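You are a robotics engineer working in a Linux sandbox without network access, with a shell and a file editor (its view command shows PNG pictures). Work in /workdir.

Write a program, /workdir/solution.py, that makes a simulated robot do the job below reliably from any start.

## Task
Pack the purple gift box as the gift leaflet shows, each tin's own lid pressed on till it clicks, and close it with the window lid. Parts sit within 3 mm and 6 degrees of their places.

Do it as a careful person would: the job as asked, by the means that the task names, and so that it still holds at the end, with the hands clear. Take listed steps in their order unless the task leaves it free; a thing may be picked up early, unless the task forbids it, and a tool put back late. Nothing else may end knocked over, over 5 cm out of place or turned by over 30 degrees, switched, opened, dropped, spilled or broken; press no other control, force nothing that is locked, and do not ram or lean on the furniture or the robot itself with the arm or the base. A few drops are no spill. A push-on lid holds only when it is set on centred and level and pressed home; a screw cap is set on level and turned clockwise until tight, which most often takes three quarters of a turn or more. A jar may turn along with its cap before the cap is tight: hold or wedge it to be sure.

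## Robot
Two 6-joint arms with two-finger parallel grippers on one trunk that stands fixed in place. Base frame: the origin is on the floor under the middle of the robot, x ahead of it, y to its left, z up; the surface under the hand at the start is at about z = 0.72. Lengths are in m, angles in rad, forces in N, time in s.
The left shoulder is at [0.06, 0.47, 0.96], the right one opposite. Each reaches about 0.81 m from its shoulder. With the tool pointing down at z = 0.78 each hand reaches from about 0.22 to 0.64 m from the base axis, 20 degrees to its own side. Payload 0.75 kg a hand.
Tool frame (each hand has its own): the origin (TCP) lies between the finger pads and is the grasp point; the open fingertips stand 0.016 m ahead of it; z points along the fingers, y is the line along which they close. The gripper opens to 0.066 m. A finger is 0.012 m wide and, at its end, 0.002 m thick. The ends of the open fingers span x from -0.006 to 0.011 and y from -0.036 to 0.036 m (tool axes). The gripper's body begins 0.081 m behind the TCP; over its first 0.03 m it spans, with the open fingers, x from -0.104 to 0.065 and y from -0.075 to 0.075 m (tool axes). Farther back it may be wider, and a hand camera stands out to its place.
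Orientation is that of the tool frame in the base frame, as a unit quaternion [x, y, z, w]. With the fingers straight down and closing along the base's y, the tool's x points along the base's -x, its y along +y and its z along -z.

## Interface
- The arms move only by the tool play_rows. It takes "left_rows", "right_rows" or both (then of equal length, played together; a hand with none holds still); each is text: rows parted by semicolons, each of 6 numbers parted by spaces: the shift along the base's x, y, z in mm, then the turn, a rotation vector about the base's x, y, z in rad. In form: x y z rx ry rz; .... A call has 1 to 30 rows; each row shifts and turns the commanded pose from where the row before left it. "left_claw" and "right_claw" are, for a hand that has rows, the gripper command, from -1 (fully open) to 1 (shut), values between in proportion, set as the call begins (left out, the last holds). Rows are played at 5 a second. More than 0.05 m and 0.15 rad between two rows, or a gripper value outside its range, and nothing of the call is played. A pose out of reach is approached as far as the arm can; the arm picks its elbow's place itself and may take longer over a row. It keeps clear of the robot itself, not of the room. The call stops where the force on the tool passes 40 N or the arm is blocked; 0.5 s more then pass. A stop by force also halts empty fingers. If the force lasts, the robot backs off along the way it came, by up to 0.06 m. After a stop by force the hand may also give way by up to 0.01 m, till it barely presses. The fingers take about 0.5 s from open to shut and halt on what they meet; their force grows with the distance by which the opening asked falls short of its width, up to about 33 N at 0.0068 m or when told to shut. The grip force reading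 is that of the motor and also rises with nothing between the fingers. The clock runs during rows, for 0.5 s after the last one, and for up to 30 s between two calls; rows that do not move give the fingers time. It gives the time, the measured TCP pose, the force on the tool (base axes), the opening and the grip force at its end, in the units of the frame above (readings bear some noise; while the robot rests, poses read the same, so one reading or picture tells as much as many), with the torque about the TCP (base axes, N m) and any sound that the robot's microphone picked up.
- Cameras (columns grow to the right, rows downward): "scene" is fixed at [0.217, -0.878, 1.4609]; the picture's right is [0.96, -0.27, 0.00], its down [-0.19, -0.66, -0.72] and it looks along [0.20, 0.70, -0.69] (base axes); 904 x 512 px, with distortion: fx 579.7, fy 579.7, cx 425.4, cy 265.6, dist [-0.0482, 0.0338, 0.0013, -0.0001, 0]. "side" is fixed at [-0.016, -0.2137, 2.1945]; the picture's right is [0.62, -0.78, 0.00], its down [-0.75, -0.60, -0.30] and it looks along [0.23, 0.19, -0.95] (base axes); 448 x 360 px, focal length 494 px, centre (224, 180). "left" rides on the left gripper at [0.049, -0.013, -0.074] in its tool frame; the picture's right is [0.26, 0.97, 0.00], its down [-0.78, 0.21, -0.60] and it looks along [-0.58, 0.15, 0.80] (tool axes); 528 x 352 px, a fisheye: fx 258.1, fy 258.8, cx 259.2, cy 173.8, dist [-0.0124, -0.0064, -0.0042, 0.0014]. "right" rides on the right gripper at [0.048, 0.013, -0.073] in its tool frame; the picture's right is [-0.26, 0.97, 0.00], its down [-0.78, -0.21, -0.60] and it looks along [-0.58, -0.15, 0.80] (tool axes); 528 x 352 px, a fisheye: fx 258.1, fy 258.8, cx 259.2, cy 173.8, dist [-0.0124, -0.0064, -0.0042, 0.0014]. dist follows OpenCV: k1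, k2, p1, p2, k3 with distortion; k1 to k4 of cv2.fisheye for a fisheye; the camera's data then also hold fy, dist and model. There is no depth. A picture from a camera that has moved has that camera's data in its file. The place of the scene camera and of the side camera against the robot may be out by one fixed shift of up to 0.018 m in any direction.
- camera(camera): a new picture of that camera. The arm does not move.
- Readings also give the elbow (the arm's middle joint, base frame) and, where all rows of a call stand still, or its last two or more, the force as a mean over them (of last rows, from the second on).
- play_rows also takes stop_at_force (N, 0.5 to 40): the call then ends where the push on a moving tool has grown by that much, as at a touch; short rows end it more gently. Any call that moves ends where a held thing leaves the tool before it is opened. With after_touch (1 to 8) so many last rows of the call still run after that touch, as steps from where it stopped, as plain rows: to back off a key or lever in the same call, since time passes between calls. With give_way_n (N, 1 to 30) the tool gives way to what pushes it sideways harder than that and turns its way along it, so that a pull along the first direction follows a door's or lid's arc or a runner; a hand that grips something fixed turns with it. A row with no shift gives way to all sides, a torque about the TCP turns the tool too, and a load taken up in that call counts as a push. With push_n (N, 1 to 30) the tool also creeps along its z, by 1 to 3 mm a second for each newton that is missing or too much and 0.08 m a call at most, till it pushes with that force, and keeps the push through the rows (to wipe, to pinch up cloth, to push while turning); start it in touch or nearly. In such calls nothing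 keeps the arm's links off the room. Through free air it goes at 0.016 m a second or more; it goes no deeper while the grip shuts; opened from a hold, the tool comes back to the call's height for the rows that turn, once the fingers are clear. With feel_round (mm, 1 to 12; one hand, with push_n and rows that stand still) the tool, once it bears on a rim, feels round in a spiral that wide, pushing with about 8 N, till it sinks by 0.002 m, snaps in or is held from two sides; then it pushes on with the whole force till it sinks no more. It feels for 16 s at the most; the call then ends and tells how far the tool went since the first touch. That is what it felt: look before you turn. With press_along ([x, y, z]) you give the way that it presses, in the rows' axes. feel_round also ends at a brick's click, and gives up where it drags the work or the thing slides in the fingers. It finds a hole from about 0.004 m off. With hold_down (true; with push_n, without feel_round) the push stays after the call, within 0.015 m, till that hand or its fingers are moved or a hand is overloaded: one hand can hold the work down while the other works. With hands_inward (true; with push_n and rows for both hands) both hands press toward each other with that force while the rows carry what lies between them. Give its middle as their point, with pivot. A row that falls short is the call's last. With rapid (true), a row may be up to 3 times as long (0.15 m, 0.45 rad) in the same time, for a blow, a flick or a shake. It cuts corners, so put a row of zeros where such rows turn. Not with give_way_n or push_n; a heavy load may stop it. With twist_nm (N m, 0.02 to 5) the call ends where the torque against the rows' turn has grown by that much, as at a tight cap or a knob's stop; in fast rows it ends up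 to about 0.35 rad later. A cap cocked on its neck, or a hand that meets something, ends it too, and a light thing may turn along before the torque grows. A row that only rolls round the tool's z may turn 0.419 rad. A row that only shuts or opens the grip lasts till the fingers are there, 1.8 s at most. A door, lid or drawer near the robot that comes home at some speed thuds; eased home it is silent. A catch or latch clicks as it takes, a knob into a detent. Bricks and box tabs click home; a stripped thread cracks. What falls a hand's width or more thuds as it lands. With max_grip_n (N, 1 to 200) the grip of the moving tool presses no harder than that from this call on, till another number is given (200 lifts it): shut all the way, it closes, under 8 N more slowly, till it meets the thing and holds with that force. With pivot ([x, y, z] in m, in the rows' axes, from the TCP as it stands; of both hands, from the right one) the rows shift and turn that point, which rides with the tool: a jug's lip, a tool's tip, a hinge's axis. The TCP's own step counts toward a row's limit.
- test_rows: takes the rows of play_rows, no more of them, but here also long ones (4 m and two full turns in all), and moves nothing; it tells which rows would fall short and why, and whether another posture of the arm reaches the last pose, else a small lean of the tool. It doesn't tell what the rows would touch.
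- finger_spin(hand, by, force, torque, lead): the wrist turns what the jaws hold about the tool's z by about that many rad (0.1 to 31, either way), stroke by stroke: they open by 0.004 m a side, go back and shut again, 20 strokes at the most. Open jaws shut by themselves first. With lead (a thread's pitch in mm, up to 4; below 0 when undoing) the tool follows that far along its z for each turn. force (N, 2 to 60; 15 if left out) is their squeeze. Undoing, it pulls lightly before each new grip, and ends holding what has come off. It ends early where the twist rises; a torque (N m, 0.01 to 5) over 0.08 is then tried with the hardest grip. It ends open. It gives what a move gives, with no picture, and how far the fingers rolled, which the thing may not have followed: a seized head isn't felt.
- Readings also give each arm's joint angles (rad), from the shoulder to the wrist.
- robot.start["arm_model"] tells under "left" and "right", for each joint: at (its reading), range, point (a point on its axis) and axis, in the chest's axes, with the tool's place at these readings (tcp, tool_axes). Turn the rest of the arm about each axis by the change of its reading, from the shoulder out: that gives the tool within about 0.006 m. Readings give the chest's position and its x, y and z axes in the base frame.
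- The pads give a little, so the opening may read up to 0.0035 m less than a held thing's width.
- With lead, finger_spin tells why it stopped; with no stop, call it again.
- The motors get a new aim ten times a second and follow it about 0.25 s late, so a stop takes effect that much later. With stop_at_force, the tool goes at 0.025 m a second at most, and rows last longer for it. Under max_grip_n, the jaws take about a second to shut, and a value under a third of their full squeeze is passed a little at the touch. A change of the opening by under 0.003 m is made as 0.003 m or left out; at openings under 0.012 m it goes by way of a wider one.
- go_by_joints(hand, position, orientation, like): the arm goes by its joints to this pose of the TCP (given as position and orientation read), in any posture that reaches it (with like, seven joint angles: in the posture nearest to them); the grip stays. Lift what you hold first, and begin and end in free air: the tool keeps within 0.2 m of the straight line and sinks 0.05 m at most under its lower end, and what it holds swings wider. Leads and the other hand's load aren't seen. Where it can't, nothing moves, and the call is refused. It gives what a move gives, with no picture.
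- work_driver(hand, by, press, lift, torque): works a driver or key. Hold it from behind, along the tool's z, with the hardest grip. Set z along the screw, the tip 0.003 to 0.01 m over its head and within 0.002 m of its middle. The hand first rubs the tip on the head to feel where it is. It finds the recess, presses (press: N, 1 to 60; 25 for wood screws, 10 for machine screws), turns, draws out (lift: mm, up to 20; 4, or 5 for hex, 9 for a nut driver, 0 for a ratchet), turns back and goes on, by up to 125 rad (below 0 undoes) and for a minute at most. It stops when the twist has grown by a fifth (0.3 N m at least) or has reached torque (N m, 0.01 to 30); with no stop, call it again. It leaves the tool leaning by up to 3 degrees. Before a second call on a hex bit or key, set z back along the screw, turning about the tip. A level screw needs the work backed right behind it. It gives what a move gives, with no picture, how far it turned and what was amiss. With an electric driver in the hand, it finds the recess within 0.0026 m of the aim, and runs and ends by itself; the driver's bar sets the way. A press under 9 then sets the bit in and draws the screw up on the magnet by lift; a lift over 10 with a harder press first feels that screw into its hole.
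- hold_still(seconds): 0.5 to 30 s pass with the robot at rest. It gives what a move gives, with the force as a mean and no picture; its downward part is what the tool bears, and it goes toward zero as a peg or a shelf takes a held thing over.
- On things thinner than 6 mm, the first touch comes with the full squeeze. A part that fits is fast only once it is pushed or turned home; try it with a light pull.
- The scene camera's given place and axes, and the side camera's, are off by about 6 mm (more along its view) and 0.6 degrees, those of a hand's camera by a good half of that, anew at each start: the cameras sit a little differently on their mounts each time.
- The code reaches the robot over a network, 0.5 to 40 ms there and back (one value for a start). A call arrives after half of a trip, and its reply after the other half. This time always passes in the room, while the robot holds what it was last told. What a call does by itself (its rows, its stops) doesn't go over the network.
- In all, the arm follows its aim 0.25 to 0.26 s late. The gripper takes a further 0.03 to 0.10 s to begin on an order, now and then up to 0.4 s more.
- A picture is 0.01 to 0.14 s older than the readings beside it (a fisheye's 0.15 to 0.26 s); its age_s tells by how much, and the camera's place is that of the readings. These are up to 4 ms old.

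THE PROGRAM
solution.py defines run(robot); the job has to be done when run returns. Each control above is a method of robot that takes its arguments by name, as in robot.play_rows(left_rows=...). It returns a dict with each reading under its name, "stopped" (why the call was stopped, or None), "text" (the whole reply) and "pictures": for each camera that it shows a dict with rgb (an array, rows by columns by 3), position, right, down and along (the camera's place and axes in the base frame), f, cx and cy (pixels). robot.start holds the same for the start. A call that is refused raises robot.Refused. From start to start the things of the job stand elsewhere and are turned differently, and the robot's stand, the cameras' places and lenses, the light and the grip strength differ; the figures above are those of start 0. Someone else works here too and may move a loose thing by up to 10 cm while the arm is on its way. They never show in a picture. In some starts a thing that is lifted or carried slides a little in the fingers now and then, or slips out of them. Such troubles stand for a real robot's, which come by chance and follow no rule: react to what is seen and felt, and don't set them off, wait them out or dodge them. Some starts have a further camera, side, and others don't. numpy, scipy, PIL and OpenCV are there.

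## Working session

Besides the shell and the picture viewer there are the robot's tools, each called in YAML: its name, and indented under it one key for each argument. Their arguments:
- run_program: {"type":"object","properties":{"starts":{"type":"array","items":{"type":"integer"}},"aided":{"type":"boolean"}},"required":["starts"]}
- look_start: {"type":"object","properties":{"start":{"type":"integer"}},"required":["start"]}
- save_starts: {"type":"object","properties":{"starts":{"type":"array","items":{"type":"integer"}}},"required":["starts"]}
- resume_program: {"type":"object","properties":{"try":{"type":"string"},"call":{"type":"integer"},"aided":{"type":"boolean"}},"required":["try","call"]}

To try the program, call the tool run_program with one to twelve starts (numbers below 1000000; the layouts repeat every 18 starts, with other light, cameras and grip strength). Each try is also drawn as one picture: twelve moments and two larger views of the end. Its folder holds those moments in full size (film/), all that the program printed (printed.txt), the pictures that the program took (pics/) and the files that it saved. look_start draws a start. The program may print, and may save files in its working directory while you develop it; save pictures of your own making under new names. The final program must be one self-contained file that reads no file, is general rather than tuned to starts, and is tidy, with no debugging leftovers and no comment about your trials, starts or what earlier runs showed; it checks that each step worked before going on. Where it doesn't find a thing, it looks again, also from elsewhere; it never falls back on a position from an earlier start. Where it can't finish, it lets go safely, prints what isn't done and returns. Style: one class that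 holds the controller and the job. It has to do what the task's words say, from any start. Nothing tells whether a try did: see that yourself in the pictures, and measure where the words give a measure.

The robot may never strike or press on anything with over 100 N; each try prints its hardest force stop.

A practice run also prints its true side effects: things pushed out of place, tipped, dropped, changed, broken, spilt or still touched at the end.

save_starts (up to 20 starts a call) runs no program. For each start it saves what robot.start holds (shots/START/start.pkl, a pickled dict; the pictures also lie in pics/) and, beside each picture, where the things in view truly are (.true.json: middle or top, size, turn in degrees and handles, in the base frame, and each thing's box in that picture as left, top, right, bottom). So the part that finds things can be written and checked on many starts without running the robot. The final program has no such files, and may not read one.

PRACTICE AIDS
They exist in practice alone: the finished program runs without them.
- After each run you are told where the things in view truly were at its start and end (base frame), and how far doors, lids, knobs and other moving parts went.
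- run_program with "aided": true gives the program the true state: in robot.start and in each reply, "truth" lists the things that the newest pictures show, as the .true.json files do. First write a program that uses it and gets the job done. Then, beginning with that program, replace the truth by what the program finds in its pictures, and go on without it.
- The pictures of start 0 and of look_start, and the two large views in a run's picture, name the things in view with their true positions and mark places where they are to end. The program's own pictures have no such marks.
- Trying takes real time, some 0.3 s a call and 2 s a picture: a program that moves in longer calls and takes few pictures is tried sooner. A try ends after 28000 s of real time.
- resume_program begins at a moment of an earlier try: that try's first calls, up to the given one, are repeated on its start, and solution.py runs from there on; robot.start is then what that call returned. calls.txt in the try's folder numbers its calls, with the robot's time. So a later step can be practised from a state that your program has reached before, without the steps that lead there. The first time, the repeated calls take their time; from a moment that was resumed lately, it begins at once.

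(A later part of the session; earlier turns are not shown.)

```bash
cd /workdir && cat src/f_plan.py
```

```text
    # ---------------------------------------------------------------- planning

    @staticmethod
    def hull(width):
        """Points on the outside of the fingers, and of the camera and the gripper's body (tool axes)."""
        finger = [[x * (0.006 + 0.15 * back), side * (width / 2 + y * (0.002 + 0.5 * back)), TIP - back]
                  for back in (0, 0.004, 0.008, 0.014, 0.022, 0.034, 0.05)
                  for x in (-1, 0, 1) for y in (0, 1) for side in (-1, 1)]
        body = [[x, y, -0.079] for x in np.linspace(-0.104, 0.066, 7) for y in np.linspace(-0.075, 0.075, 6)]
        camera = [[x, y, -0.066] for x in (0.035, 0.066) for y in (-0.03, 0, 0.03)]
        return np.array(finger), np.array(body + camera)

    def obstacles(self, but=(), walls=True, scenery=True):
        """What stands about, as upright cylinders: x, y, radius, top."""
        rows = [[*apply(part["pose"], part["shape"].height / 2 * UP)[:2], part["shape"].radius,
                 apply(part["pose"], part["shape"].height * UP)[2]]
                for part in self.parts if part["pose"] is not None and not any(part is other for other in but)]
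        corners = np.array([[-1, -1, 0], [1, -1, 0], [1, 1, 0], [-1, 1, 0]])
        if walls:
            rows += [[x, y, 0.002, z + WALL[2] + 0.0015] for x, y, z in apply(self.box, polygon(corners * WALL, 30))]
        if self.cover is not None and not self.holds_cover():
            rows += [[x, y, 0.01, z] for x, y, z in apply(self.cover, polygon(corners * (np.array(COVER) - 0.008), 10))]
            rows += [[x, y, 0.015, z + 0.022] for x, y, z in apply(self.cover, [[x, 0, 0] for x in (-0.03, 0, 0.03)])]
        return np.array(rows + (list(self.scenery) if scenery else [])).reshape(-1, 4)

    def hindrance(self, hand, tool, hull, obstacles):
        """How awkward a pose is, by reach and by what the hand comes near; above 1 it won't do."""
        slack = min(self.slack(hand, tool), self.slack(hand, lifted(tool, 0.03)))
        if slack < 0:
            return 9.0 - slack
        fingers, body = (apply(tool, points) for points in hull)
        cost = 0.6 * max(0, 1 - slack / 0.03) ** 2 + max(0, (STAND + 0.01 - body[:, 0].min()) / 0.03) ** 2
        distances = np.linalg.norm(obstacles[:, :2] - tool[:2, 3], axis=1) - obstacles[:, 2]
        for points, room, span in ((fingers, 0.004, 0.09), (body, 0.015, 0.18)):
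            near = obstacles[(distances < span) & (obstacles[:, 3] > points[:, 2].min() - room)]
            beside = np.linalg.norm(points[:, None, :2] - near[:, :2], axis=2) - near[:, 2]
            gap = np.maximum(beside, points[:, None, 2] - near[:, 3]).min(initial=room)
            cost += 0.8 * (1 - gap / room) ** 2
        return cost

    @staticmethod
    def gape(shape):
        return min(OPEN, 2 * shape.radius + 0.014)

    @staticmethod
    def grasp_pose(shape, pose, yaw, lean):
        """The tool's pose with its fingertips on a part."""
        axes = turn(np.cross(UP, pose[:3, 2])) @ attitude(yaw, lean)
        pinch = apply(pose, (shape.tips + 0.005 * np.cos(lean) + 0.0075 * np.sin(abs(lean))) * UP)
        return frame(axes, pinch - (TIP - 0.005) * axes[:, 2])

    def stack(self, part):
        """A part together with the packed one that it goes into or onto."""
        return [part] + [other for other in self.packed() if other["pocket"] == part["pocket"] and other is not part]

    def seat_for(self, part):
        """Where a part belongs (box frame), and how far it sinks from the rim to get there."""
        for base in self.stack(part)[1:]:
            return lifted(base["seat"], part["shape"].rise), base["shape"].height - part["shape"].rise
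        return flat(*POCKETS[part["pocket"], :2], FLOOR), -FLOOR

    def grasps(self, part, pose, leans, width):
        """For each hand and lean, the least awkward way to have the fingers on a part at this pose: cost and yaw."""
        obstacles, hull, found = self.obstacles(self.stack(part)), self.hull(width), {}
        for hand, lean in product(HANDS, leans):
            if self.distance(hand, pose[:3, 3]) > 0.605 + 0.2 * abs(lean):
                continue
            options = []
            for swing in np.arange(-13, 14) * (0.2 if lean in LEANS else 0.1):
                yaw = self.bearing(hand, pose[:3, 3]) + swing
                cost = self.hindrance(hand, self.grasp_pose(part["shape"], pose, yaw, lean), hull, obstacles)
                again = sum(abs(wrap(yaw - tried)) < 0.5 for tried in part["tried"])
                askew = abs(pose[:2, 2] @ [np.cos(yaw), np.sin(yaw)])
                options.append((cost + 0.04 * abs(swing) + 0.1 * again + askew, yaw))
            found[hand, lean] = min(options)
        return found

    @staticmethod
    def plan_leg(taking, leaving, dislike=0.6):
        """Cost, hand, yaw and lean of the best grasp that suits both ends of a way."""
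        options = [(9.0, "", 0.0, 0.0)]
        for hand, lean in taking.keys() & leaving.keys():
            (first, yaw), (second, _) = taking[hand, lean], leaving[hand, lean]
            options.append((max(first, second) + 0.3 * min(first, second) + dislike * (abs(lean) + 2 * lean ** 2),
                            hand, yaw, lean))
        return min(options)

    def strain(self, hand, points):
        """A rough cost of working at these places: nothing when near, 1 at the end of the arm's reach."""
        far = np.maximum(self.distance(hand, points) - 0.56, 0) / 0.1
        return np.minimum(far ** 2, 9) + (np.maximum(STAND + 0.09 - np.asarray(points)[..., 0], 0) / 0.04) ** 2

    def free_spots(self, part, hands):
        """Flat and empty places to put a part down, those that suit the hands best first."""
        shape = part["shape"]
        spots = plane(flat(*MAP[:2], TABLE), *MAP[2:4], 0.015).reshape(-1, 3)
        mat, table, other = self.ground_at(spots).T
        things = self.obstacles([part], scenery=False)
        room = np.linalg.norm(spots[:, None, :2] - things[:, :2], axis=2) - things[:, 2] - shape.radius
        room = (room - 0.5 * (things[:, 3] - TABLE)).min(1)
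        good = (np.abs(mat) > shape.radius + 0.007) & (table > shape.radius + 0.012) & (other < -0.1) & (room > 0.006)
        for pose in [self.box] + ([] if self.cover is None else [self.cover]):
            good &= beyond(pose, FLANGE, spots) > 0
        costs = sum(self.strain(hand, spots) for hand in hands) + 10 * np.maximum(0.03 - room, 0)
        costs += 0.5 * np.linalg.norm(spots - self.box[:3, 3], axis=1)
        chosen = []
        for spot in (spots + np.outer(mat > 0, MAT * UP))[good][np.argsort(costs[good])]:
            if len(chosen) < 3 and all(np.linalg.norm(spot - other) > 0.04 for other in chosen):
                chosen.append(spot)
        return [flat(*spot) for spot in chosen]

    def plan_part(self, part):
        """The next leg of a part's way into the box: hand, yaw, lean and, unless it goes straight there, a spot."""
        shape = part["shape"]
        dislike = 1.6 if shape is LID else 0.6
        source = self.grasps(part, part["pose"], LEANS + FAR_LEANS, self.gape(shape))
        target = self.grasps(part, self.box @ self.seat_for(part)[0], LEANS + FAR_LEANS[:2], 2 * shape.radius + 0.005)
        options = [self.plan_leg(source, target, dislike) + (None,)]
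        if options[0][0] > 0.6:
            spots = [spot for hands in (HANDS, HANDS[:1], HANDS[1:]) for spot in self.free_spots(part, hands)]
            stops = [self.grasps(part, spot, LEANS + FAR_LEANS, self.gape(shape)) for spot in spots]
            rests = [self.plan_leg(stop, target, dislike)[0] for stop in stops]
            for spot, stop, rest in zip(spots, stops, rests):
                detour = min(0.4 + 0.5 * self.plan_leg(stop, other)[0] + more for other, more in zip(stops, rests))
                cost, *grasp = self.plan_leg(source, stop)
                options.append((0.4 + 0.5 * cost + min(rest, detour), *grasp, spot))
        best = min(options, key=lambda option: option[0])
        self.note("plan", part["name"], "%.2f" % best[0], best[1], "yaw %.2f lean %.2f" % best[2:4],
                  None if best[4] is None else best[4][:3, 3] * 1000, np.round([option[0] for option in options], 2).tolist())
        if best[0] > 4:
            raise RuntimeError("the %s is out of reach" % part["name"])
        return best[1:]

    def plan_release(self, hand, part, held, target):
        """Cost and pose of the held part at the target, turned about its axis as suits the hand best."""
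        obstacles, hull, options = self.obstacles(self.stack(part)), self.hull(2 * part["shape"].radius + 0.005), []
        for spin in np.arange(48) * np.pi / 24:
            pose = target @ flat(0, 0, 0, spin)
            tool = pose @ inverse(held)
            cost = self.hindrance(hand, tool, hull, obstacles)
            options.append((cost + 0.04 * abs(self.solve(hand, tool)[0][5]), pose))
        return min(options, key=lambda option: option[0])

    @staticmethod
    def knot_grasp(flip, lean):
        """The tool's pose on the knot of the bow, in the window lid's frame."""
        axes = attitude(flip, lean)
        return frame(axes, 0.01 * UP - (TIP - 0.006) * axes[:, 2])

    def knot_cost(self, hand, cover, lean):
        """Cost and side of holding the window lid at a pose, leaning along its ribbon."""
        options = []
        for flip in (0, np.pi):
            tool = cover @ self.knot_grasp(flip, lean)
            slack = min(self.slack(hand, tool), self.slack(hand, lifted(tool, 0.04)))
            options.append((min(3, max(0, 1 - slack / 0.015) ** 2 * 0.6) + 3 * (slack < 0), flip))
        return min(options)

    def station_cost(self, box):
        """How hard the rest of the job is with the box at this pose; the step at hand counts most."""
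        loose = [part for part in self.parts if part["seat"] is None and part["pose"] is not None]
        sides = [min(HANDS, key=lambda hand: self.distance(hand, part["pose"][:3, 3])) for part in loose]
        pockets = apply(box, POCKETS * [1, 1, 0])
        strains = {hand: self.strain(hand, pockets) for hand in HANDS}
        cost = 0.0
        for part, side in zip(loose, sides):
            effort = min(strains[hand][part["pocket"]] + 0.8 * (hand != side) for hand in HANDS)
            cost += effort * (1.0 if side == sides[0] else 0.4)
        hand = min(HANDS, key=lambda hand: self.distance(hand, self.cover[:3, 3]))
        closed = box @ flat(0, 0, FLANGE[2] + COVER[2])
        closing = min(self.knot_cost(hand, closed, lean)[0] + 2.5 * lean for lean in KNOT_LEANS)
        return cost + closing * (0.5 if loose else 2.0)

    def way_is_free(self, goal):
        """Whether the box can slide to a pose, past the mats and the parts and short of the table's edge."""
        outline = np.r_[rectangle(*FLANGE[:2], count=8)[0], [[x * FLANGE[0], y * FLANGE[1], 0] for x in (-1, 1) for y in (-1, 1)]]
        things = self.obstacles(self.packed(), walls=False)
        step, margins = difference(goal, self.box), []
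        for share in np.linspace(0, 1, 6):
            pose = nudged(self.box, step * share)
            mat, table, _ = self.ground_at(apply(pose, outline)).T
            gap = (beyond(pose, FLANGE, things[:, :3]) - things[:, 2]).min(initial=1)
            margins.append([-mat.max() - 0.007, table.min() + 0.012, gap - 0.012])
        return (np.array(margins) >= np.minimum(margins[0], 0) - 0.0005).all()

    def plan_station(self):
        """A place to slide the box to, if that makes the rest of the job enough easier."""
        present = self.station_cost(self.box)
        if present < 1.0:
            return None
        options = []
        for x in np.arange(-0.2, 0.061, 0.01):
            for y in np.arange(-0.1, 0.101, 0.01):
                for yaw in (0, -0.12, 0.12, -0.25, 0.25, -0.4, 0.4):
                    goal = nudged(self.box, np.array([x, y, 0, 0, 0, yaw]))
                    if self.ground_at(apply(goal, rectangle(*WALL[:2], count=2)[0]))[:, 0].max() < 0 and self.way_is_free(goal):
                        options.append((self.station_cost(goal) + 0.9 + 3 * np.hypot(x, y) + abs(yaw), len(options), goal))
        cost, _, goal = min(options, default=(present, 0, None))
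        self.note("station %.2f -> %.2f of %d" % (present, cost, len(options)))
        return goal if cost < present else None

    def plan_pinch(self, goal):
        """The hand and its pose, in the box's frame, for pinching the wall and sliding the box to the goal."""
        obstacles, hull, options = self.obstacles(walls=False), self.hull(0.018), []
        ahead = self.obstacles(self.packed(), walls=False)
        for point, outward in zip(*rectangle(0.1053, 0.0803, 0.003, 15)):
            if abs(point[0]) > 0.092 and abs(point[1]) > 0.068:
                continue
            for side in (np.pi / 2, -np.pi / 2):
                for lean in (0, 0.2, 0.4):
                    axes = attitude(np.arctan2(outward[1], outward[0]) + side, lean)
                    pinch = frame(axes, point + 0.007 * np.sin(lean) * UP - TIP * axes[:, 2])
                    lever = np.abs(np.cross(apply(self.box, point) - self.box[:3, 3], goal[:3, 3] - self.box[:3, 3])[2])
                    for hand in HANDS:
                        cost = max(self.hindrance(hand, self.box @ pinch, hull, obstacles),
                                   self.hindrance(hand, goal @ pinch, hull, ahead))
                        options.append((cost + lean + 20 * lever + 0.1 * (hand != self.working), len(options), hand, pinch))
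        cost, _, hand, pinch = min(options)
        self.note("pinch %.2f" % cost, hand, pinch[:3, 3] * 1000, difference(goal, self.box) * 1000)
        if cost > 2:
            raise RuntimeError("the box can't be taken hold of")
        return hand, pinch
```

```bash
cd /workdir && cat src/g_handle.py
```

```text
    # ---------------------------------------------------------------- handling the parts

    def lose(self, part, spot):
        """Forgets a part's pose, so that it is looked for about the spot."""
        part.update(pose=None, seat=None, last=np.array(spot[:3]))

    def approach(self, hand, part, yaw, lean):
        """Goes over a part and measures it from close by; True if the planned grasp still suits it."""
        shape, planned = part["shape"], part["pose"]
        self.use(hand)
        self.grip(hand, self.gape(shape), rows=1)
        for _ in range(2):
            self.travel(hand, lifted(self.grasp_pose(shape, part["pose"], yaw, lean), shape.height - shape.tips + 0.02))
            pose, score = self.measure_part(self.look(hand), shape, part["pose"][:3, 3], 0.02)
            self.note("seen", difference(pose, part["pose"]) * 1000, "foot %.1f tilt %.2f score %.2f" % (
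                (pose[2, 3] - TABLE) * 1000, tilt_of(pose), score))
            self.mark(shape, pose)
            if score < 0.28:
                self.lose(part, part["pose"][:3, 3])
                raise RuntimeError("the %s isn't where it was" % part["name"])
            shift, part["pose"] = np.linalg.norm((pose - part["pose"])[:2, 3]), pose
            grasp = self.grasp_pose(shape, pose, yaw, lean)
            if self.slack(hand, grasp) < -0.003 or np.linalg.norm((pose - planned)[:2, 2]) > 0.12:
                return False
            if shift < 0.006:
                break
        cost = self.hindrance(hand, grasp, self.hull(self.gape(shape)), self.obstacles(self.stack(part)))
        return shift < 0.006 and (cost < 0.8 or np.linalg.norm((pose - planned)[:2, 3]) < 0.006)

    def take(self, hand, part, yaw, lean):
        """Grips a part and lifts it."""
        shape, pose = part["shape"], part["pose"]
        above = shape.height - shape.tips
        grasp = self.grasp_pose(shape, pose, yaw, lean)
        part["tried"].append(yaw)
        self.move(hand, lifted(grasp, above + 0.004), 0.01)
        self.move(hand, grasp, 0.005, learn=False)
        self.note("at grasp", difference(self.tool(hand), grasp) * 1000, self.reading[hand + "_force"])
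        width = self.grip(hand, 0, shape.grip, 6)
        self.note("width %.1f" % (width * 1000))
        if not -0.005 < width - 2 * shape.radius < 0.003:
            self.lose(part, pose[:3, 3])
            raise RuntimeError("the fingers missed the %s" % part["name"])
        held = inverse(self.tool(hand)) @ pose
        held = frame(turn(np.cross(held[:3, 2], held[:3, 2] * [1, 0, 1])) @ held[:3, :3], held[:3, 3] * [1, 0, 1])
        self.load = dict(part=part, held=held)
        self.check_load(hand)
        self.move(hand, lifted(self.tool(hand), 0.02))

    def check_load(self, hand, bumped=False):
        """Measures how the part sits in the fingers; gives the picture."""
        shape, view = self.load["part"]["shape"], self.look(hand)
        if view["opening"] < 2 * shape.radius - 0.008:
            raise RuntimeError("the %s has slipped out" % self.load["part"]["name"])
        held, score = self.measure_held(view, shape, self.load["held"], bumped)
        self.note("  held", difference(held, self.load["held"]) * 1000, "%.2f" % score)
        self.mark(shape, view["tool"] @ held)
        self.load["held"] = held
        return view

    def bring(self, hand, target, height):
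        """Carries the held part to a height over a target; gives the part's pose at the target."""
        part, held = self.load["part"], self.load["held"]
        cost, pose = self.plan_release(hand, part, held, target)
        self.note("release %.2f" % cost)
        if cost > 2.5:
            raise RuntimeError("the %s can't be brought to its place in this grasp" % part["name"])
        self.travel(hand, lifted(pose @ inverse(held), height))
        return pose

    def let_go(self, hand, pose):
        """Opens the fingers a little and draws them back till they are above all that is near."""
        part, self.load = self.load["part"], None
        part["pose"] = pose
        self.grip(hand, 2 * part["shape"].radius + 0.005, rows=4)
        tool = self.tool(hand)
        height = self.skyline(hand, tool, tool) + TIP + 0.025 - tool[2, 3]
        self.move(hand, self.drawn_in(hand, frame(tool[:3, :3], tool[:3, 3] + height * tool[:3, 2] / tool[2, 2])))

    def set_down(self, hand, spot):
        """Puts the held part on a free spot."""
        pose = self.bring(hand, spot, 0.018)
        self.check_load(hand)
        self.move(hand, lifted(pose @ inverse(self.load["held"]), 0.005), 0.005)
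        self.sink(hand, 0.015)
        self.let_go(hand, spot)

    def hover(self, hand, seat, height):
        """Holds the part over its seat and measures both it and the box; gives the pose that the part is to have."""
        tallest = max([part["seat"][2, 3] + part["shape"].height for part in self.packed()], default=0)
        level = max(height, tallest + 0.006 - seat[2, 3])
        for _ in range(5):
            pose = self.bring(hand, self.box @ seat, level)
            view = self.check_load(hand)
            box = self.refit_box(view)
            if box is None:
                self.revisit_box(hand)
                continue
            target = frame(pose[:3, :3], (box @ seat)[:3, 3])
            change, level = difference(lifted(target @ inverse(self.load["held"]), height), view["tool"]), height
            if np.linalg.norm(change[:2]) < 0.008 and change[2] > -0.012 and np.linalg.norm(change[3:]) < 0.1:
                return target
        raise RuntimeError("the %s can't be held steady over its place" % self.load["part"]["name"])

    def insert(self, hand):
        """Lowers the held part into its seat, lets go once it is past the rim, and makes sure that it sits."""
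        part = self.load["part"]
        shape, aside = part["shape"], np.zeros(6)
        seat, rim = self.seat_for(part)
        entry = 0.005 if shape is LID else 0.0025
        for attempt in range(3):
            if attempt:
                self.move(hand, lifted(self.tool(hand), 0.015), 0.005)
            target = self.hover(hand, seat, rim + 0.022)
            goal = nudged(target @ inverse(self.load["held"]), aside)
            self.move(hand, lifted(goal, rim + 0.011), 0.004)
            self.move(hand, lifted(goal, rim + 0.003), 0.003, learn=False)
            self.note("  -1", difference(self.tool(hand), lifted(goal, rim)) * 1000, self.reading[hand + "_force"])
            self.sink(hand, rim + 0.008, lifted(goal, rim - entry - 0.001), shape is LID)
            self.check_load(hand, bumped=True)
            pose = self.tool(hand) @ self.load["held"]
            tilt = tilt_of(pose)
            depth = rim - (pose - target)[2, 3] - shape.radius * max(0, tilt - 0.03)
            self.note("  depth %.1f" % (depth * 1000), (pose - target)[:3, 3] * 1000, "%.2f" % tilt)
            if depth > entry:
                break
            if tilt > 0.2 or (attempt == 2 and shape is LID):
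                raise RuntimeError("the %s has caught on the rim" % part["name"])
            if tilt > 0.05:
                aside[:2] += (-0.0012 if shape is LID else 0.0012) * pose[:2, 2] / np.sin(tilt)
        self.let_go(hand, self.box @ seat)
        self.check_seat(hand, part)

    def check_seat(self, hand, part):
        """Looks at the part just let go from two sides."""
        sights = []
        for roll in (0.0, -1.3 * np.sign(self.joints(hand)[5])):
            if roll:
                self.follow(hand, [self.joints(hand) + roll * np.eye(6)[5]], rest=1, **{hand + "_claw": -1.0})
            view = self.look(hand)
            box = self.refit_box(view)
            sights.append((view, self.box if box is None else box))
        if not self.judge_seat(sights, part, 0.06):
            raise RuntimeError("the %s doesn't sit in its place" % part["name"])

    def judge_seat(self, sights, part, tolerance):
        """Counts a part as packed if the pictures show it level and all the way down; else notes how it lies."""
        seat, rim = self.seat_for(part)
        misfit, pose = self.measure_seated(sights, part, seat, rim)
        self.mark(part["shape"], self.box @ pose)
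        self.note("SEAT", part["name"], "%.2f" % misfit, "%.2f" % self.detail[0], self.really(part, seat))
        if misfit > tolerance:
            part.update(pose=self.box @ pose, seat=None)
            return False
        part["seat"] = seat @ flat(*np.clip((pose - seat)[:2, 3] / 2, -0.0005, 0.0005), 0)
        self.move_box(self.box)
        return True

    def look_into_box(self, spot, distance):
        """Pictures of a spot in the box (box frame) from three sides, each with the box's pose in it."""
        hand = self.nearest_hand(apply(self.box, spot))
        self.use(hand)
        self.grip(hand, OPEN, rows=1)
        sights = []
        for swing in (-1.6, 0.0, 1.6):
            self.travel(hand, self.viewpoint(hand, apply(self.box, spot), distance, swing, (-0.25, -0.1, 0.05, 0.2)))
            view = self.look(hand)
            sights.append((view, self.refit_box(view)))
        sights = [sight for sight in sights if sight[1] is not None]
        if len(sights) < 2:
            raise RuntimeError("the box isn't where it was")
        return sights

    def sits(self, part):
        """Whether a closer look shows the part in its place."""
        return self.judge_seat(self.look_into_box(self.seat_for(part)[0][:3, 3], 0.17), part, 0.08)

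    def press(self, part):
        """Presses a lid home with the shut fingers, till it clicks."""
        top = apply(part["pose"], LID.height * UP)
        obstacles, hull, options = self.obstacles(self.stack(part)), self.hull(0), []
        for hand in HANDS:
            for lean in LEANS:
                axes = attitude(self.bearing(hand, top), lean)
                tool = frame(axes, top - TIP * axes[:, 2] + 0.006 * np.sin(abs(lean)) * UP)
                cost = self.hindrance(hand, tool, hull, obstacles) + abs(lean) + 0.3 * (hand != self.working)
                options.append((cost, len(options), hand, tool))
        cost, _, hand, tool = min(options)
        if cost > 2.5:
            raise RuntimeError("the %s is out of reach" % part["name"])
        self.use(hand)
        self.grip(hand, OPEN, rows=1)
        self.travel(hand, lifted(tool, 0.03))
        if self.refit_box(self.look(hand)) is None:
            raise RuntimeError("the box isn't where it was")
        self.grip(hand, 0)
        clicks = self.clicks
        tool = nudged(tool, np.r_[apply(part["pose"], LID.height * UP) - top, 0, 0, 0])
        self.move(hand, lifted(tool, 0.007), 0.005)
        lead = self.aim[hand] - self.joints(hand)
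        aim, force = self.tool(hand), np.zeros(3)
        while self.clicks == clicks and np.linalg.norm(force) < 35 and aim[2, 3] > tool[2, 3] - 0.05:
            drift = difference(self.tool(hand), tool)
            if force[2] > 18 and drift[2] > 0.0065:
                break
            aim = nudged(aim, np.r_[-0.4 * drift[:2], -np.clip((37 - force[2]) / 5000, 0.001, 0.003), 0, 0, 0])
            self.play(hand, [self.joints_for(hand, aim) + lead])
            force = np.array(self.reading[hand + "_force"])
            self.note("   press %.1f" % ((tool[2, 3] - aim[2, 3]) * 1000), difference(self.tool(hand), tool)[:3] * 1000, force)
        self.move(hand, lifted(tool, 0.04), 0.01)
        part["pressed"] = self.clicks > clicks
        if not part["pressed"]:
            part["seat"] = None
            raise RuntimeError("the %s didn't click" % part["name"])

    def station_box(self):
        """Slides the box by its wall to where the arms can do the next steps well."""
        for _ in range(2):
            goal = self.plan_station()
            if goal is None:
                return
            hand, pinch = self.plan_pinch(goal)
            self.use(hand)
            self.grip(hand, 0.016, rows=1)
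            self.travel(hand, lifted(self.box @ pinch, 0.04))
            box = self.refit_box(self.look(hand))
            if box is None:
                raise RuntimeError("the box isn't where it was")
            self.move(hand, lifted(box @ pinch, 0.012), 0.01)
            self.move(hand, box @ pinch, 0.004, learn=False)
            self.note("pinch at", difference(self.tool(hand), box @ pinch) * 1000, self.reading[hand + "_force"])
            self.grip(hand, 0, 25, 6)
            self.note("pinched", self.reading[hand + "_opening"])
            pinch, step = inverse(self.box) @ self.tool(hand), difference(goal, self.box)
            way = [lifted(nudged(self.box, step * share) @ pinch, 0.0015) for share in np.linspace(0.1, 1, 10)]
            self.follow(hand, [self.joints_for(hand, pose) for pose in way], 0.01, 1, learn=False)
            self.move_box(self.tool(hand) @ inverse(pinch))
            self.grip(hand, 0.016, rows=4)
            self.rise(hand, TABLE + 0.09)
            self.grip(hand, OPEN, rows=1)
            self.revisit_box(hand)
            self.note("dragged", difference(self.box, goal) * 1000)
```

```bash
cd /workdir && cat src/h_cover.py src/i_job.py src/z_dev.py src/xx.py
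```

```text
    # ---------------------------------------------------------------- the window lid

    def fit_cover(self, view, guesses, spread, reaches):
        """The window lid's pose in a picture, or None if it isn't near any of the guesses."""
        fits = [self.fit_edges(view, self.cover_edges, guess, firmness(spread, guess[:3, :3]), reaches) for guess in guesses]
        pose, _, fitting, seen = max(fits, key=lambda fit: fit[2])
        self.note("  cover", fitting, seen, difference(pose, guesses[0]) * 1000)
        self.mark(None, pose)
        return pose if fitting >= max(18, 0.45 * seen) else None

    def sight_cover(self):
        """Measures the window lid from above, after looking about for it if it has moved."""
        for _ in range(3):
            hand = self.nearest_hand(self.cover[:3, 3])
            self.use(hand)
            self.grip(hand, OPEN, rows=1)
            self.travel(hand, self.viewpoint(hand, self.cover[:3, 3], 0.22, leans=(-0.1, 0.05, 0.2, 0.35)))
            level = flat(*self.cover[:2, 3], TABLE + MAT + COVER[2], yaw_of(self.cover))
            guesses = [self.cover, level, lifted(level, 0.02), lifted(level, 0.04)]
            guesses += [nudged(level, np.r_[0.02 * UP, 0.18 * axis]) for axis in ring(8)]
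            pose = self.fit_cover(self.look(hand), guesses, [0.02, 0.02, 0.01, 0.06, 0.06, 0.1], (14, 10, 7, 5, 3, 2, 2))
            if pose is not None:
                self.cover = pose
                return
            self.search_cover(self.look_about(self.cover[:3, 3]))
        raise RuntimeError("the window lid is not to be seen")

    def box_is_covered(self):
        return self.cover is not None and np.linalg.norm((self.cover - self.box)[:2, 3]) < 0.16

    def plan_cover(self, hand, cover):
        """Cost, lean and sides of the best hold on the knot that takes the window lid from a pose onto the box."""
        closed, options = self.box @ flat(0, 0, FLANGE[2] + COVER[2]), []
        for lean in KNOT_LEANS:
            (taking, here), (leaving, there) = self.knot_cost(hand, cover, lean), self.knot_cost(hand, closed, lean)
            options.append((taking + leaving + lean, lean, here, there))
        return min(options)

    def pull_cover(self, hand):
        """Hooks the shut fingers behind the bow and draws the window lid within reach."""
        away = self.cover[:3, 1] * [1, 1, 0]
        away *= np.sign(away @ (self.cover[:3, 3] - self.links[hand]["shoulder"]))
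        options = []
        for length in np.arange(0.03, 0.14, 0.01):
            goal = nudged(self.cover, np.r_[-length * away, 0, 0, 0])
            outline = apply(goal, rectangle(*COVER[:2])[0])
            if beyond(self.box, FLANGE, outline).min() > 0.01 and self.ground_at(outline)[:, 1].min() > 0:
                options.append((self.plan_cover(hand, goal)[0] + 2 * length, length))
        cost, length = min(options, default=(9, 0))
        for lean in np.arange(0.2, 0.95, 0.05):
            axes = attitude(np.arctan2(away[1], away[0]), lean)
            hook = frame(axes, self.cover[:3, 3] + (0.019 + 0.012 * lean) * away + 0.011 * UP - TIP * axes[:, 2])
            if min(self.slack(hand, hook), self.slack(hand, lifted(hook, 0.04))) > 0.003:
                break
        self.note("pull", cost, length, lean, self.slack(hand, hook))
        if cost > 3 or self.slack(hand, hook) < 0:
            raise RuntimeError("the window lid is out of reach")
        self.grip(hand, 0, rows=1)
        self.travel(hand, lifted(hook, 0.035))
        self.move(hand, lifted(hook, 0.02), 0.008)
        self.move(hand, hook, 0.005)
        self.move(hand, nudged(hook, np.r_[-(length + 0.005) * away, 0, 0, 0]), 0.008, learn=False)
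        self.move(hand, nudged(self.tool(hand), np.r_[0.015 * away + 0.04 * UP, 0, 0, 0]))
        self.cover = nudged(self.cover, np.r_[-length * away, 0, 0, 0])
        self.grip(hand, OPEN, rows=1)

    def check_cover(self, hand):
        """Measures how the window lid sits in the fingers; gives the picture, with the lid's walls and bow blanked."""
        view = self.look(hand)
        if view["opening"] < RIBBON:
            raise RuntimeError("the window lid has slipped out")
        known = view["tool"] @ self.load["held"]
        for swings in ([0], [-0.2, -0.1, 0.1, 0.2]):
            guesses = [known @ frame(turn([0, swing, 0]), [-0.011 * swing, 0, 0]) for swing in swings]
            pose = self.fit_cover(view, guesses, [0.003, 0.002, 0.002, 0.02, 0.04, 0.03], (8, 6, 4, 3, 2, 2))
            if pose is not None:
                self.load["held"] = inverse(view["tool"]) @ pose
                break
        pose, corners = view["tool"] @ self.load["held"], np.array([[-1, -1, 1], [1, -1, 1], [1, 1, 1], [-1, 1, 1]])
        walls = np.ones_like(view["free"])
        blank(walls, pixels(view, apply(pose, polygon(corners * (np.array(COVER) - 0.004) * [1, 1, -1], 20))), 1)
        view["free"] *= 1 - walls
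        blank(view["free"], pixels(view, apply(pose, polygon(corners * [0.042, RIBBON, 0.02]))))
        blank(view["free"], pixels(view, apply(pose, polygon(corners * [COVER[0], RIBBON, 0]))))
        return view

    def take_cover(self, hand, grasp):
        self.grip(hand, 0.04, rows=1)
        self.travel(hand, lifted(self.cover @ grasp, 0.04))
        pose = self.fit_cover(self.look(hand), [self.cover], [0.003, 0.003, 0.002, 0.01, 0.01, 0.02], (7, 5, 3, 2, 2))
        if pose is None:
            raise RuntimeError("the window lid isn't where it was")
        self.cover = pose
        self.move(hand, lifted(pose @ grasp, 0.02), 0.01)
        self.move(hand, pose @ grasp, 0.004, learn=False)
        width = self.grip(hand, 0, 30, 6)
        self.note("knot", width, difference(self.tool(hand), pose @ grasp) * 1000)
        if abs(width - 2 * RIBBON) > 0.006:
            raise RuntimeError("the fingers missed the bow")
        self.load = dict(part=None, held=inverse(self.tool(hand)) @ pose)
        self.check_cover(hand)
        self.move(hand, self.drawn_in(hand, lifted(self.tool(hand), 0.06)), 0.01)
        self.check_cover(hand)

    def release_cover(self, hand):
        self.cover, self.load = self.tool(hand) @ self.load["held"], None
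        self.grip(hand, 0.04, rows=4)
        self.move(hand, self.drawn_in(hand, lifted(self.tool(hand), 0.05)))

    def lower_cover(self, hand, seat):
        """Brings the held window lid over the box, clear of the leaflet, and lets it down over the walls."""
        tool = self.tool(hand)
        inward = min(0, self.box[0, 3] + 0.02 - (tool @ self.load["held"])[0, 3])
        if inward < -0.01 and self.slack(hand, nudged(tool, np.r_[inward, np.zeros(5)])) > 0:
            self.move(hand, nudged(tool, np.r_[inward, np.zeros(5)]), 0.02)
        self.travel(hand, self.drawn_in(hand, lifted(self.box @ seat @ inverse(self.load["held"]), 0.06)))
        box = self.refit_box(self.check_cover(hand))
        if box is None:
            raise RuntimeError("the box isn't where it was")
        self.move(hand, lifted(box @ seat @ inverse(self.load["held"]), 0.05), 0.006)
        for _ in range(4):
            self.move(hand, lifted(box @ seat @ inverse(self.load["held"]), 0.032), 0.005)
            again = self.refit_box(self.check_cover(hand))
            box = box if again is None else again
            goal = box @ seat @ inverse(self.load["held"])
            self.move(hand, lifted(goal, 0.025), 0.003)
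            self.move(hand, lifted(goal, 0.019), 0.003, learn=False)
            self.note("  at 19", difference(self.tool(hand), lifted(goal, 0.019)) * 1000)
            self.sink(hand, 0.026, lifted(goal, 0.005))
            self.check_cover(hand)
            error = difference(self.tool(hand) @ self.load["held"], box @ seat)
            self.note("  down", error * 1000)
            if error[2] < 0.005 and np.linalg.norm(error[3:5]) < 0.06:
                return
        raise RuntimeError("the window lid doesn't go down over the box")

    def put_cover_back(self, hand):
        goal = self.cover_rest @ inverse(self.load["held"])
        options = [goal, self.cover_rest @ flat(0, 0, 0, np.pi) @ inverse(self.load["held"])]
        goal = max(options, key=lambda goal: min(self.slack(hand, goal), 0.001))
        self.travel(hand, self.drawn_in(hand, lifted(goal, 0.04)))
        self.move(hand, lifted(goal, 0.008), 0.006)
        self.sink(hand, 0.02)
        self.release_cover(hand)

    def is_closed(self):
        """Whether the window lid, as last measured, sits level on the box's flange."""
        error = difference(self.cover, self.box @ flat(0, 0, FLANGE[2] + COVER[2]))
        turned = wrap(yaw_of(self.cover) - yaw_of(self.box), np.pi)
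        self.note("closed?", error[:3] * 1000, tilt_of(self.cover), turned)
        return np.linalg.norm(error[:2]) < 0.015 and error[2] < 0.005 and tilt_of(self.cover) < 0.05 and abs(turned) < 0.12

    def close(self):
        """Puts the window lid on the box."""
        for _ in range(5):
            self.sight_cover()
            if self.is_closed():
                return
            if not self.box_is_covered():
                self.cover_rest = flat(*self.cover[:3, 3], yaw_of(self.cover))
                self.station_box()
            (cost, lean, here, there), hand = min((self.plan_cover(hand, self.cover), hand) for hand in HANDS)
            self.note("cover plan", cost, lean, here, there, hand)
            if cost > 2.5:
                hand = min(HANDS, key=lambda hand: self.distance(hand, self.cover[:3, 3]))
                self.use(hand)
                self.pull_cover(hand)
                continue
            self.use(hand)
            self.take_cover(hand, self.knot_grasp(here, lean))
            self.lower_cover(hand, flat(0, 0, FLANGE[2] + COVER[2], there - here))
            self.release_cover(hand)
        raise RuntimeError("the window lid doesn't sit on the box")
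    # ---------------------------------------------------------------- the job

    def survey(self):
        """Calibrates both arms on the box, and finds the parts, the window lid and the free ground."""
        self.ground = None
        for part in self.parts:
            part["pose"] = None
        for hand in HANDS:
            self.rebase(hand, self.home(hand))
            self.look(hand)
        views = []
        for hand in HANDS[::-1]:
            self.use(hand)
            if self.box is None:
                self.find_box(hand)
            else:
                self.revisit_box(hand)
            self.calibrate(hand)
            views += self.scan(hand)
        for view in views:
            view["tool"], view["pose"] = self.camera_pose(view)
        self.search_cover(views)
        if self.cover is None:
            raise RuntimeError("the window lid is not to be seen")
        self.map_ground(views)
        self.locate(views)
        self.sort_metals(views + self.find_missing())

    def find_missing(self):
        """Looks for the parts whose place isn't known, about where they were last and then all over; gives the pictures."""
        views = []
        for part in self.parts:
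            if part["pose"] is None and "last" in part:
                views += self.look_about(part["last"])
                self.locate(views, (*part["last"][:2], 0.18, 0.18))
        for hand in sorted(HANDS, key=lambda hand: hand != self.working):
            if any(part["pose"] is None for part in self.parts):
                self.use(hand)
                views += self.scan(hand)
                self.locate(views)
        self.locate(views, stacked=True)
        for part in self.parts:
            if part["pose"] is None:
                raise RuntimeError("the %s is not to be seen" % part["name"])
        return views

    def pack(self, part):
        """Brings one part to its place, by way of a free spot where one grasp won't do."""
        self.find_missing()
        if part["seat"] is None:
            alike = [other for other in self.parts if other["name"] == part["name"] and other["seat"] is None]
            target = self.box @ self.seat_for(part)[0]
            nearest = min(alike, key=lambda other: np.linalg.norm((other["pose"] - target)[:2, 3]))
            part["pose"], nearest["pose"] = nearest["pose"], part["pose"]
            if part.pop("last", None) is not None and np.linalg.norm((part["pose"] - target)[:2, 3]) < 0.01:
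                self.sits(part)
        looks = 0
        while part["seat"] is None:
            looks += 1
            if looks > 14:
                raise RuntimeError("the %s can't be brought to the box" % part["name"])
            self.review_station(part)
            hand, yaw, lean, spot = self.plan_part(part)
            if self.approach(hand, part, yaw, lean) or looks % 3 == 0:
                self.take(hand, part, yaw, lean)
                if spot is None:
                    self.insert(hand)
                else:
                    self.set_down(hand, spot)
        if part["shape"] is LID and not part["pressed"]:
            self.press(part)

    def review_station(self, part):
        """Thinks about the box's place again when the cups are done with or the box has been moved."""
        stage = part["shape"] in (CUP, REFILL)
        if self.station is None or self.station[0] != stage or np.linalg.norm((self.box - self.station[1])[:2, 3]) > 0.025:
            self.station_box()
            self.station = (stage, self.box)

    def inspect(self):
        """Looks over the packed box; gives the parts that don't sit in their places."""
        sights = self.look_into_box(np.zeros(3), 0.24)
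        for part in {part["pocket"]: part for part in self.packed()}.values():
            misfit = self.measure_seated(sights, part, *self.seat_for(part))[0]
            self.note("INSPECT", part["name"], "%.2f" % misfit, "%.2f" % self.detail[0], self.detail[1:])
            if misfit > 0.1:
                self.sits(part)
        return [part for part in self.parts if part["seat"] is None]

    def free_hand(self):
        """Gets the working hand clear of everything, and empty."""
        hand = self.working
        part, tool = self.load and self.load["part"], self.tool(hand)
        if self.load and self.reading[hand + "_opening"] < (2 * part["shape"].radius - 0.008 if part else RIBBON):
            if part:
                self.lose(part, tool[:3, 3])
            else:
                self.cover = flat(*tool[:2, 3], self.cover[2, 3], yaw_of(tool @ self.load["held"]))
            self.load = None
        if not self.load:
            self.grip(hand, self.reading[hand + "_opening"] + 0.008)
        self.rise(hand, self.skyline(hand, tool, tool) + self.hang(tool) + 0.03)
        self.rebase(hand)
        if self.holds_cover():
            self.put_cover_back(hand)
        elif self.load:
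            spots = self.free_spots(part, [hand]) + [part["pose"]]
            self.set_down(hand, min(spots, key=lambda spot: self.plan_release(hand, part, self.load["held"], spot)[0]))
        self.grip(hand, OPEN, rows=1)

    def persist(self, step, *arguments):
        """Does a step; after a mishap, frees the hand, finds the box again and tries anew."""
        for attempt in range(ATTEMPTS):
            try:
                if attempt and self.working:
                    self.free_hand()
                    if self.ground is not None and not self.box_is_covered():
                        self.revisit_box(self.nearest_hand(self.box[:3, 3]))
                return step(*arguments)
            except self.mishaps as mishap:
                self.note("MISHAP", mishap)
                print("Mishap:", mishap)
                last = mishap
        raise RuntimeError(last)

    def stand_down(self):
        """Puts down what is still held and parks the arms."""
        for _ in range(3):
            try:
                if self.load:
                    self.free_hand()
                return self.use(None)
            except self.mishaps as mishap:
                print("Mishap:", mishap)

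    def work(self):
        try:
            self.persist(self.survey)
            todo = self.parts
            for _ in range(3):
                for part in todo:
                    self.persist(self.pack, part)
                todo = todo and self.persist(self.inspect)
            if todo:
                raise RuntimeError("not all parts sit in their places")
            self.persist(self.close)
            print("The box is packed and closed.")
        except RuntimeError as mishap:
            left = [part["name"] for part in self.parts
                    if part["seat"] is None or (part["shape"] is LID and not part["pressed"])]
            print("Stopped: %s. Not done: %s." % (mishap, ", ".join(left + ["window lid"])))
        self.stand_down()

import pickle, time, traceback
np.set_printoptions(precision=1, suppress=True, linewidth=200)
class Dev(Packer):
    def __init__(s, robot):
        s.pics=[]; s.moves=[]; s.tag=''; s.truth=robot.start.get('truth'); s.lines=[]; s.t0=time.time()
        super().__init__(robot)
    def note(s,*a):
        s.lines.append('[%.0f] '%s.reading['clock']+' '.join(str(x) for x in a))
    def mark(s,shape,pose): s.pics[-1].setdefault('marks',[]).append((None if shape is None else shape.edges,pose))
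    def really(s,part,seat):
        if not s.truth or part['shape'] is LID: return ''
        key={'red':'cup','refill':'refill','blue':'match'}.get(part['name'].split()[0],part['name'].split()[0]); c=(s.box@seat)[:2,3]
        T=[t for t in s.truth if key in t['name'] and np.linalg.norm(c-t['centre'][:2])<0.035]
        return [(t['foot_top_z'][0],t['tilt']) for t in T]
    def look(s,camera):
        import sys
        rob=s.robot
        class W:
            def camera(_,camera):
                r=rob.camera(camera=camera); s.truth=r.get('truth'); return r
        s.robot=W()
        try: v=super().look(camera)
        finally: s.robot=rob
        f=sys._getframe(1); tag=f.f_code.co_name+'<'+f.f_back.f_code.co_name
        s.pics.append(dict({k:x for k,x in v.items() if k in('f','fy','cx','cy','dist','model','camera','pose','tool','joints','mount','opening')},jpg=cv2.imencode('.webp',v['rgb'],[cv2.IMWRITE_WEBP_QUALITY,101])[1],tag=tag,truth=s.truth,clock=s.reading['clock'],box=s.box,cover=s.cover,
            load=s.load and (s.load['part'] and s.load['part']['name'],s.load['held']),parts=[(p['pose'],p['seat']) for p in s.parts]))
        s.note('pic',len(s.pics)-1,camera,tag)
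        return v
    def play(s,hand,aims,**o):
        q0=s.joints(hand)
        try: super().play(hand,aims,**o)
        finally:
            s.moves.append((hand,q0,aims[-1],s.joints(hand),{k:v for k,v in s.reading.items() if k not in('truth','pictures','text')},o))
            t=s.reading['text']
            if s.reading['stopped'] or not t.startswith('clock') or 'heard' in s.reading: s.note('!!',s.reading['stopped'],[l for l in t.split('\n') if not l.startswith(('left_','right_','chest','clock')) and 'joints allow' not in l])
    def save(s):
        s.note('real %.0f'%(time.time()-s.t0))
        pickle.dump(dict(pics=s.pics,moves=s.moves,errors=s.errors,balance=s.balance,places=s.places,sightings=s.sightings,cov=s.covariance,links=s.links,ground=s.ground,scenery=s.scenery,start={k:v for k,v in s.robot.start.items() if k!='pictures'}),open('log.pkl','wb'))
        open('log.txt','w').write('\n'.join(s.lines)+'\n')
def run(robot):
    s=Dev(robot)
    try: job(s)
    except Exception: s.note(traceback.format_exc()); raise
    finally: s.save()
def job(s): s.work()
```

View /workdir/runs/022_start79/film.png

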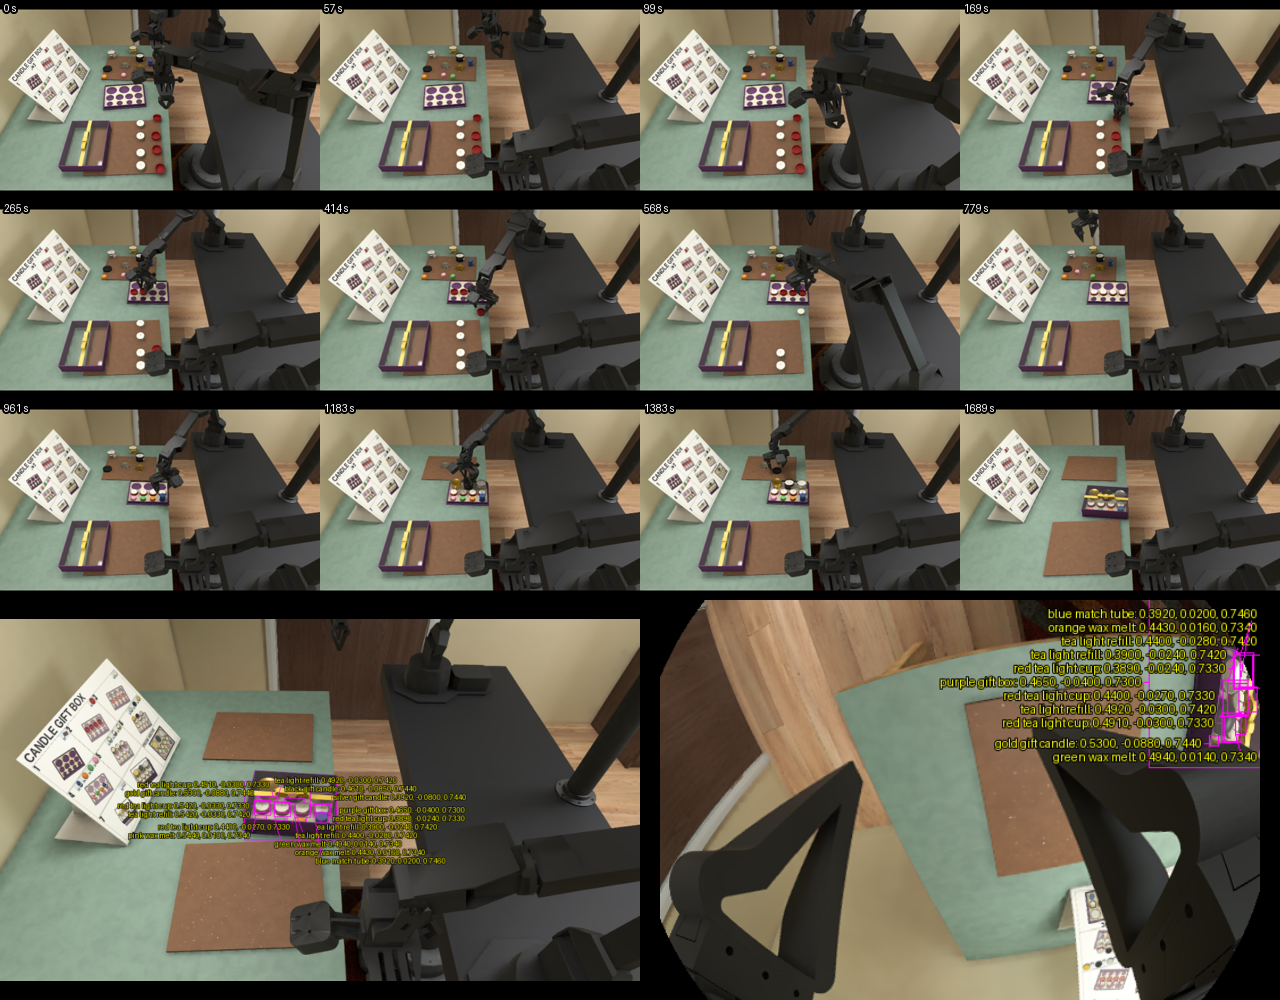

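```bash
cd /workdir && ls runs/022_start79 | head -20; cat tmp/sumry.py | head -50; cat tmp/ed.py; nproc; free -g | head -2
```

```text
calls.txt
film
film.png
log.pkl
log.txt
pics
printed.txt
solution.py
import sys,glob,re
for a in sys.argv[1:]:
  for f in sorted(glob.glob('/workdir/runs/%s/log.txt'%(a.replace('_','_start') if '_' in a else a+'_*'))):
    print('==',f.split('/')[-2]); row=''; insp=''
    for l in open(f):
        t=l.split('] ',1)[-1].strip(); n=lambda s:[float(x) for x in re.findall(r'-?\d+\.?\d*(?:e-?\d+)?',s)]
        if t.startswith('plan'): row+=('L' if 'left' in t else 'R')+t.split('lean ')[1].split()[0]+' '
        elif t.startswith('seen'): v=n(t); row+='s%.2f%s '%(v[-1],' t%.2f'%v[-2] if v[-2] else '')
        elif t.startswith('pic'): pic=t.split()[1]
        elif t.startswith('held'):
            v=n(t)
            if abs(v[4])>45 or abs(v[2])>2 or abs(v[0])>2.5 or v[6]<.33: row+='h(%.1f,%.1f,%.0f,%.2f) '%(v[0],v[2],v[4],v[6])
        elif t.startswith('-1 '): v=n(t); row+='|%.1f '%(v[1]**2+v[2]**2)**.5
        elif t.startswith('wriggled'): row+='w '
        elif t.startswith('depth'): row+='d'+t.split()[1]+' '
        elif t.startswith('SEAT'): print(pic,re.sub(r'\(np.*?\)\) ?','',re.sub(r'\s+',' ',t[5:])).replace('[(','').replace(')]',''),'::',row); row=''
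        elif t.startswith('INSPECT'): insp+=' '+'/'.join(re.findall(r'\d\.\d\d',t)[:2])
        elif t.startswith(('MISHAP','real','Trace','closed?','down','cover plan','dragged','pull')) or (t.startswith('!!') and 'snap' not in t):
            if insp: print('inspect',insp); insp=''
            print(pic,row,t[:150]); row=''
def sub(p,a,b):
    p='/workdir/src/'+p; t=open(p).read(); assert t.count(a)==1,(p,a,t.count(a)); open(p,'w').write(t.replace(a,b))
def cut(p,a,b,new):
    p='/workdir/src/'+p; t=open(p).read(); i=t.index(a); j=t.index(b,i) if b else len(t); open(p,'w').write(t[:i]+new+t[j:])
2
               total        used        free      shared  buff/cache   available
Mem:               3           0           3           0           0           3
```

```bash
cd /workdir && for r in 022_start42 022_start35; do echo == $r; grep -n -B14 -A12 "left the tool" runs/$r/log.txt | cut -c1-170 | head -48; done
```

```text
== 022_start42
521-[820]   depth 5.1 [-1.  -0.4  0.9] 0.01
522-[824] pic 140 right check_seat<insert
523-[824]   box 85 136 [-0.   0.3  0.4  0.4 -1.5  0.6]
524-[828] pic 141 right check_seat<insert
525-[828]   box 113 145 [ 0.2  1.8  0.8  2.8 -0.6 -0.8]
526-[828] SEAT gold tin 0.00 0.71 [(0.725, 0)]
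527-[828] plan black tin 0.01 right yaw 0.54 lean 0.00 None [0.01]
528-[836] pic 142 right approach<pack
529-[836] seen [ 1.6 -0.5 -1.1 -1.6  3.2 -0. ] foot 4.9 tilt 0.00 score 0.79
530-[840] at grasp [ 0.6  1.3  0.9 -3.2  0.9 -0.6] [-7.0, -4.7, 4.7]
531-[842] width 54.6
532-[842] pic 143 right check_load<take
533-[842]   held [ 0.4 -0.1 -0.1 -0.1  2.1 -0.1] 0.77
534-[844] release 0.01
535:[847] !! stopped in row 6 (right hand): the held thing left the tool; the commanded pose is now the measured one ['stopped in row 6 (right hand): the held thing left 
536:[847] MISHAP the right arm stopped: stopped in row 6 (right hand): the held thing left the tool; the commanded pose is now the measured one
537-[860] pic 144 left sight_box<revisit_box
538-[860] sight left 0.045 0.87 264 311 [ -0.2  -0.3  -0.8  -7.1 -16.7   5.3]
539-[869] pic 145 right look_about<find_missing
540-[874] pic 146 right look_about<find_missing
541-[878] pic 147 right look_about<find_missing
542-[883] pic 148 right look_about<find_missing
543-[883] located black tin [ 378.8 -239.9  765. ] 0.65
544-[883] plan black tin 0.05 right yaw 0.03 lean 0.00 None [0.05]
545-[887] pic 149 right approach<pack
546-[887] seen [-1.5 -2.2 -0.3  0.8 -0.1  0. ] foot 5.7 tilt 0.00 score 0.53
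547-[891] at grasp [-0.6  0.2 -0.2 -1.9  3.3  3.7] [0.7, -0.3, 3.8]
548-[893] width 57.0
== 022_start35
437-[627]   depth 7.3 [ 0.2  0.1 -1.3] 0.01
438-[631] pic 123 right check_seat<insert
439-[631]   box 128 172 [-0.5 -0.1  0.6  3.7  3.3  0.5]
440-[635] pic 124 right check_seat<insert
441-[635]   box 172 216 [-0.7 -0.1  0.5  0.3  0.2  0.3]
442-[635] SEAT blue tube 0.00 0.65 [(0.725, 0)]
443-[635] plan gold tin 0.28 right yaw 0.27 lean 0.15 None [0.28]
444-[640] pic 125 right approach<pack
445-[640] seen [-0.8 -0.3  0.3 -0.7  0.5  0. ] foot 6.3 tilt 0.00 score 0.73
446-[644] at grasp [-0.2  0.7  1.2  1.1  2.2 -4.4] [0.5, 0.0, 4.2]
447-[646] width 54.8
448-[646] pic 126 right check_load<take
449-[646]   held [-0.1 -0.5 -0.3 -0.3  4.7  0.1] 0.71
450-[648] release 0.12
451:[652] !! stopped in row 10 (right hand): the held thing left the tool; the commanded pose is now the measured one ['stopped in row 10 (right hand): the held thing lef
452:[652] MISHAP the right arm stopped: stopped in row 10 (right hand): the held thing left the tool; the commanded pose is now the measured one
453-[658] pic 127 right sight_box<revisit_box
454-[658] sight right 0.045 0.90 266 332 [  0.6  -0.5  -1.4   2.  -11.7   3.2]
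455-[662] pic 128 right look_about<find_missing
456-[666] pic 129 right look_about<find_missing
457-[669] pic 130 right look_about<find_missing
458-[674] pic 131 right look_about<find_missing
459-[674] located gold tin [ 511.9 -179.9  765. ] 0.76
460-[674] plan gold tin 0.28 right yaw 0.97 lean 0.15 None [0.28]
461-[679] pic 132 right approach<pack
462-[679] seen [ 0.9 -1.8 -0.  -0.7 -0.1 -0. ] foot 6.0 tilt 0.00 score 0.72
463-[683] at grasp [-0.1  0.7  1.7 -0.  -0.7 -6.5] [2.5, 1.3, 4.3]
464-[686] width 54.8
```

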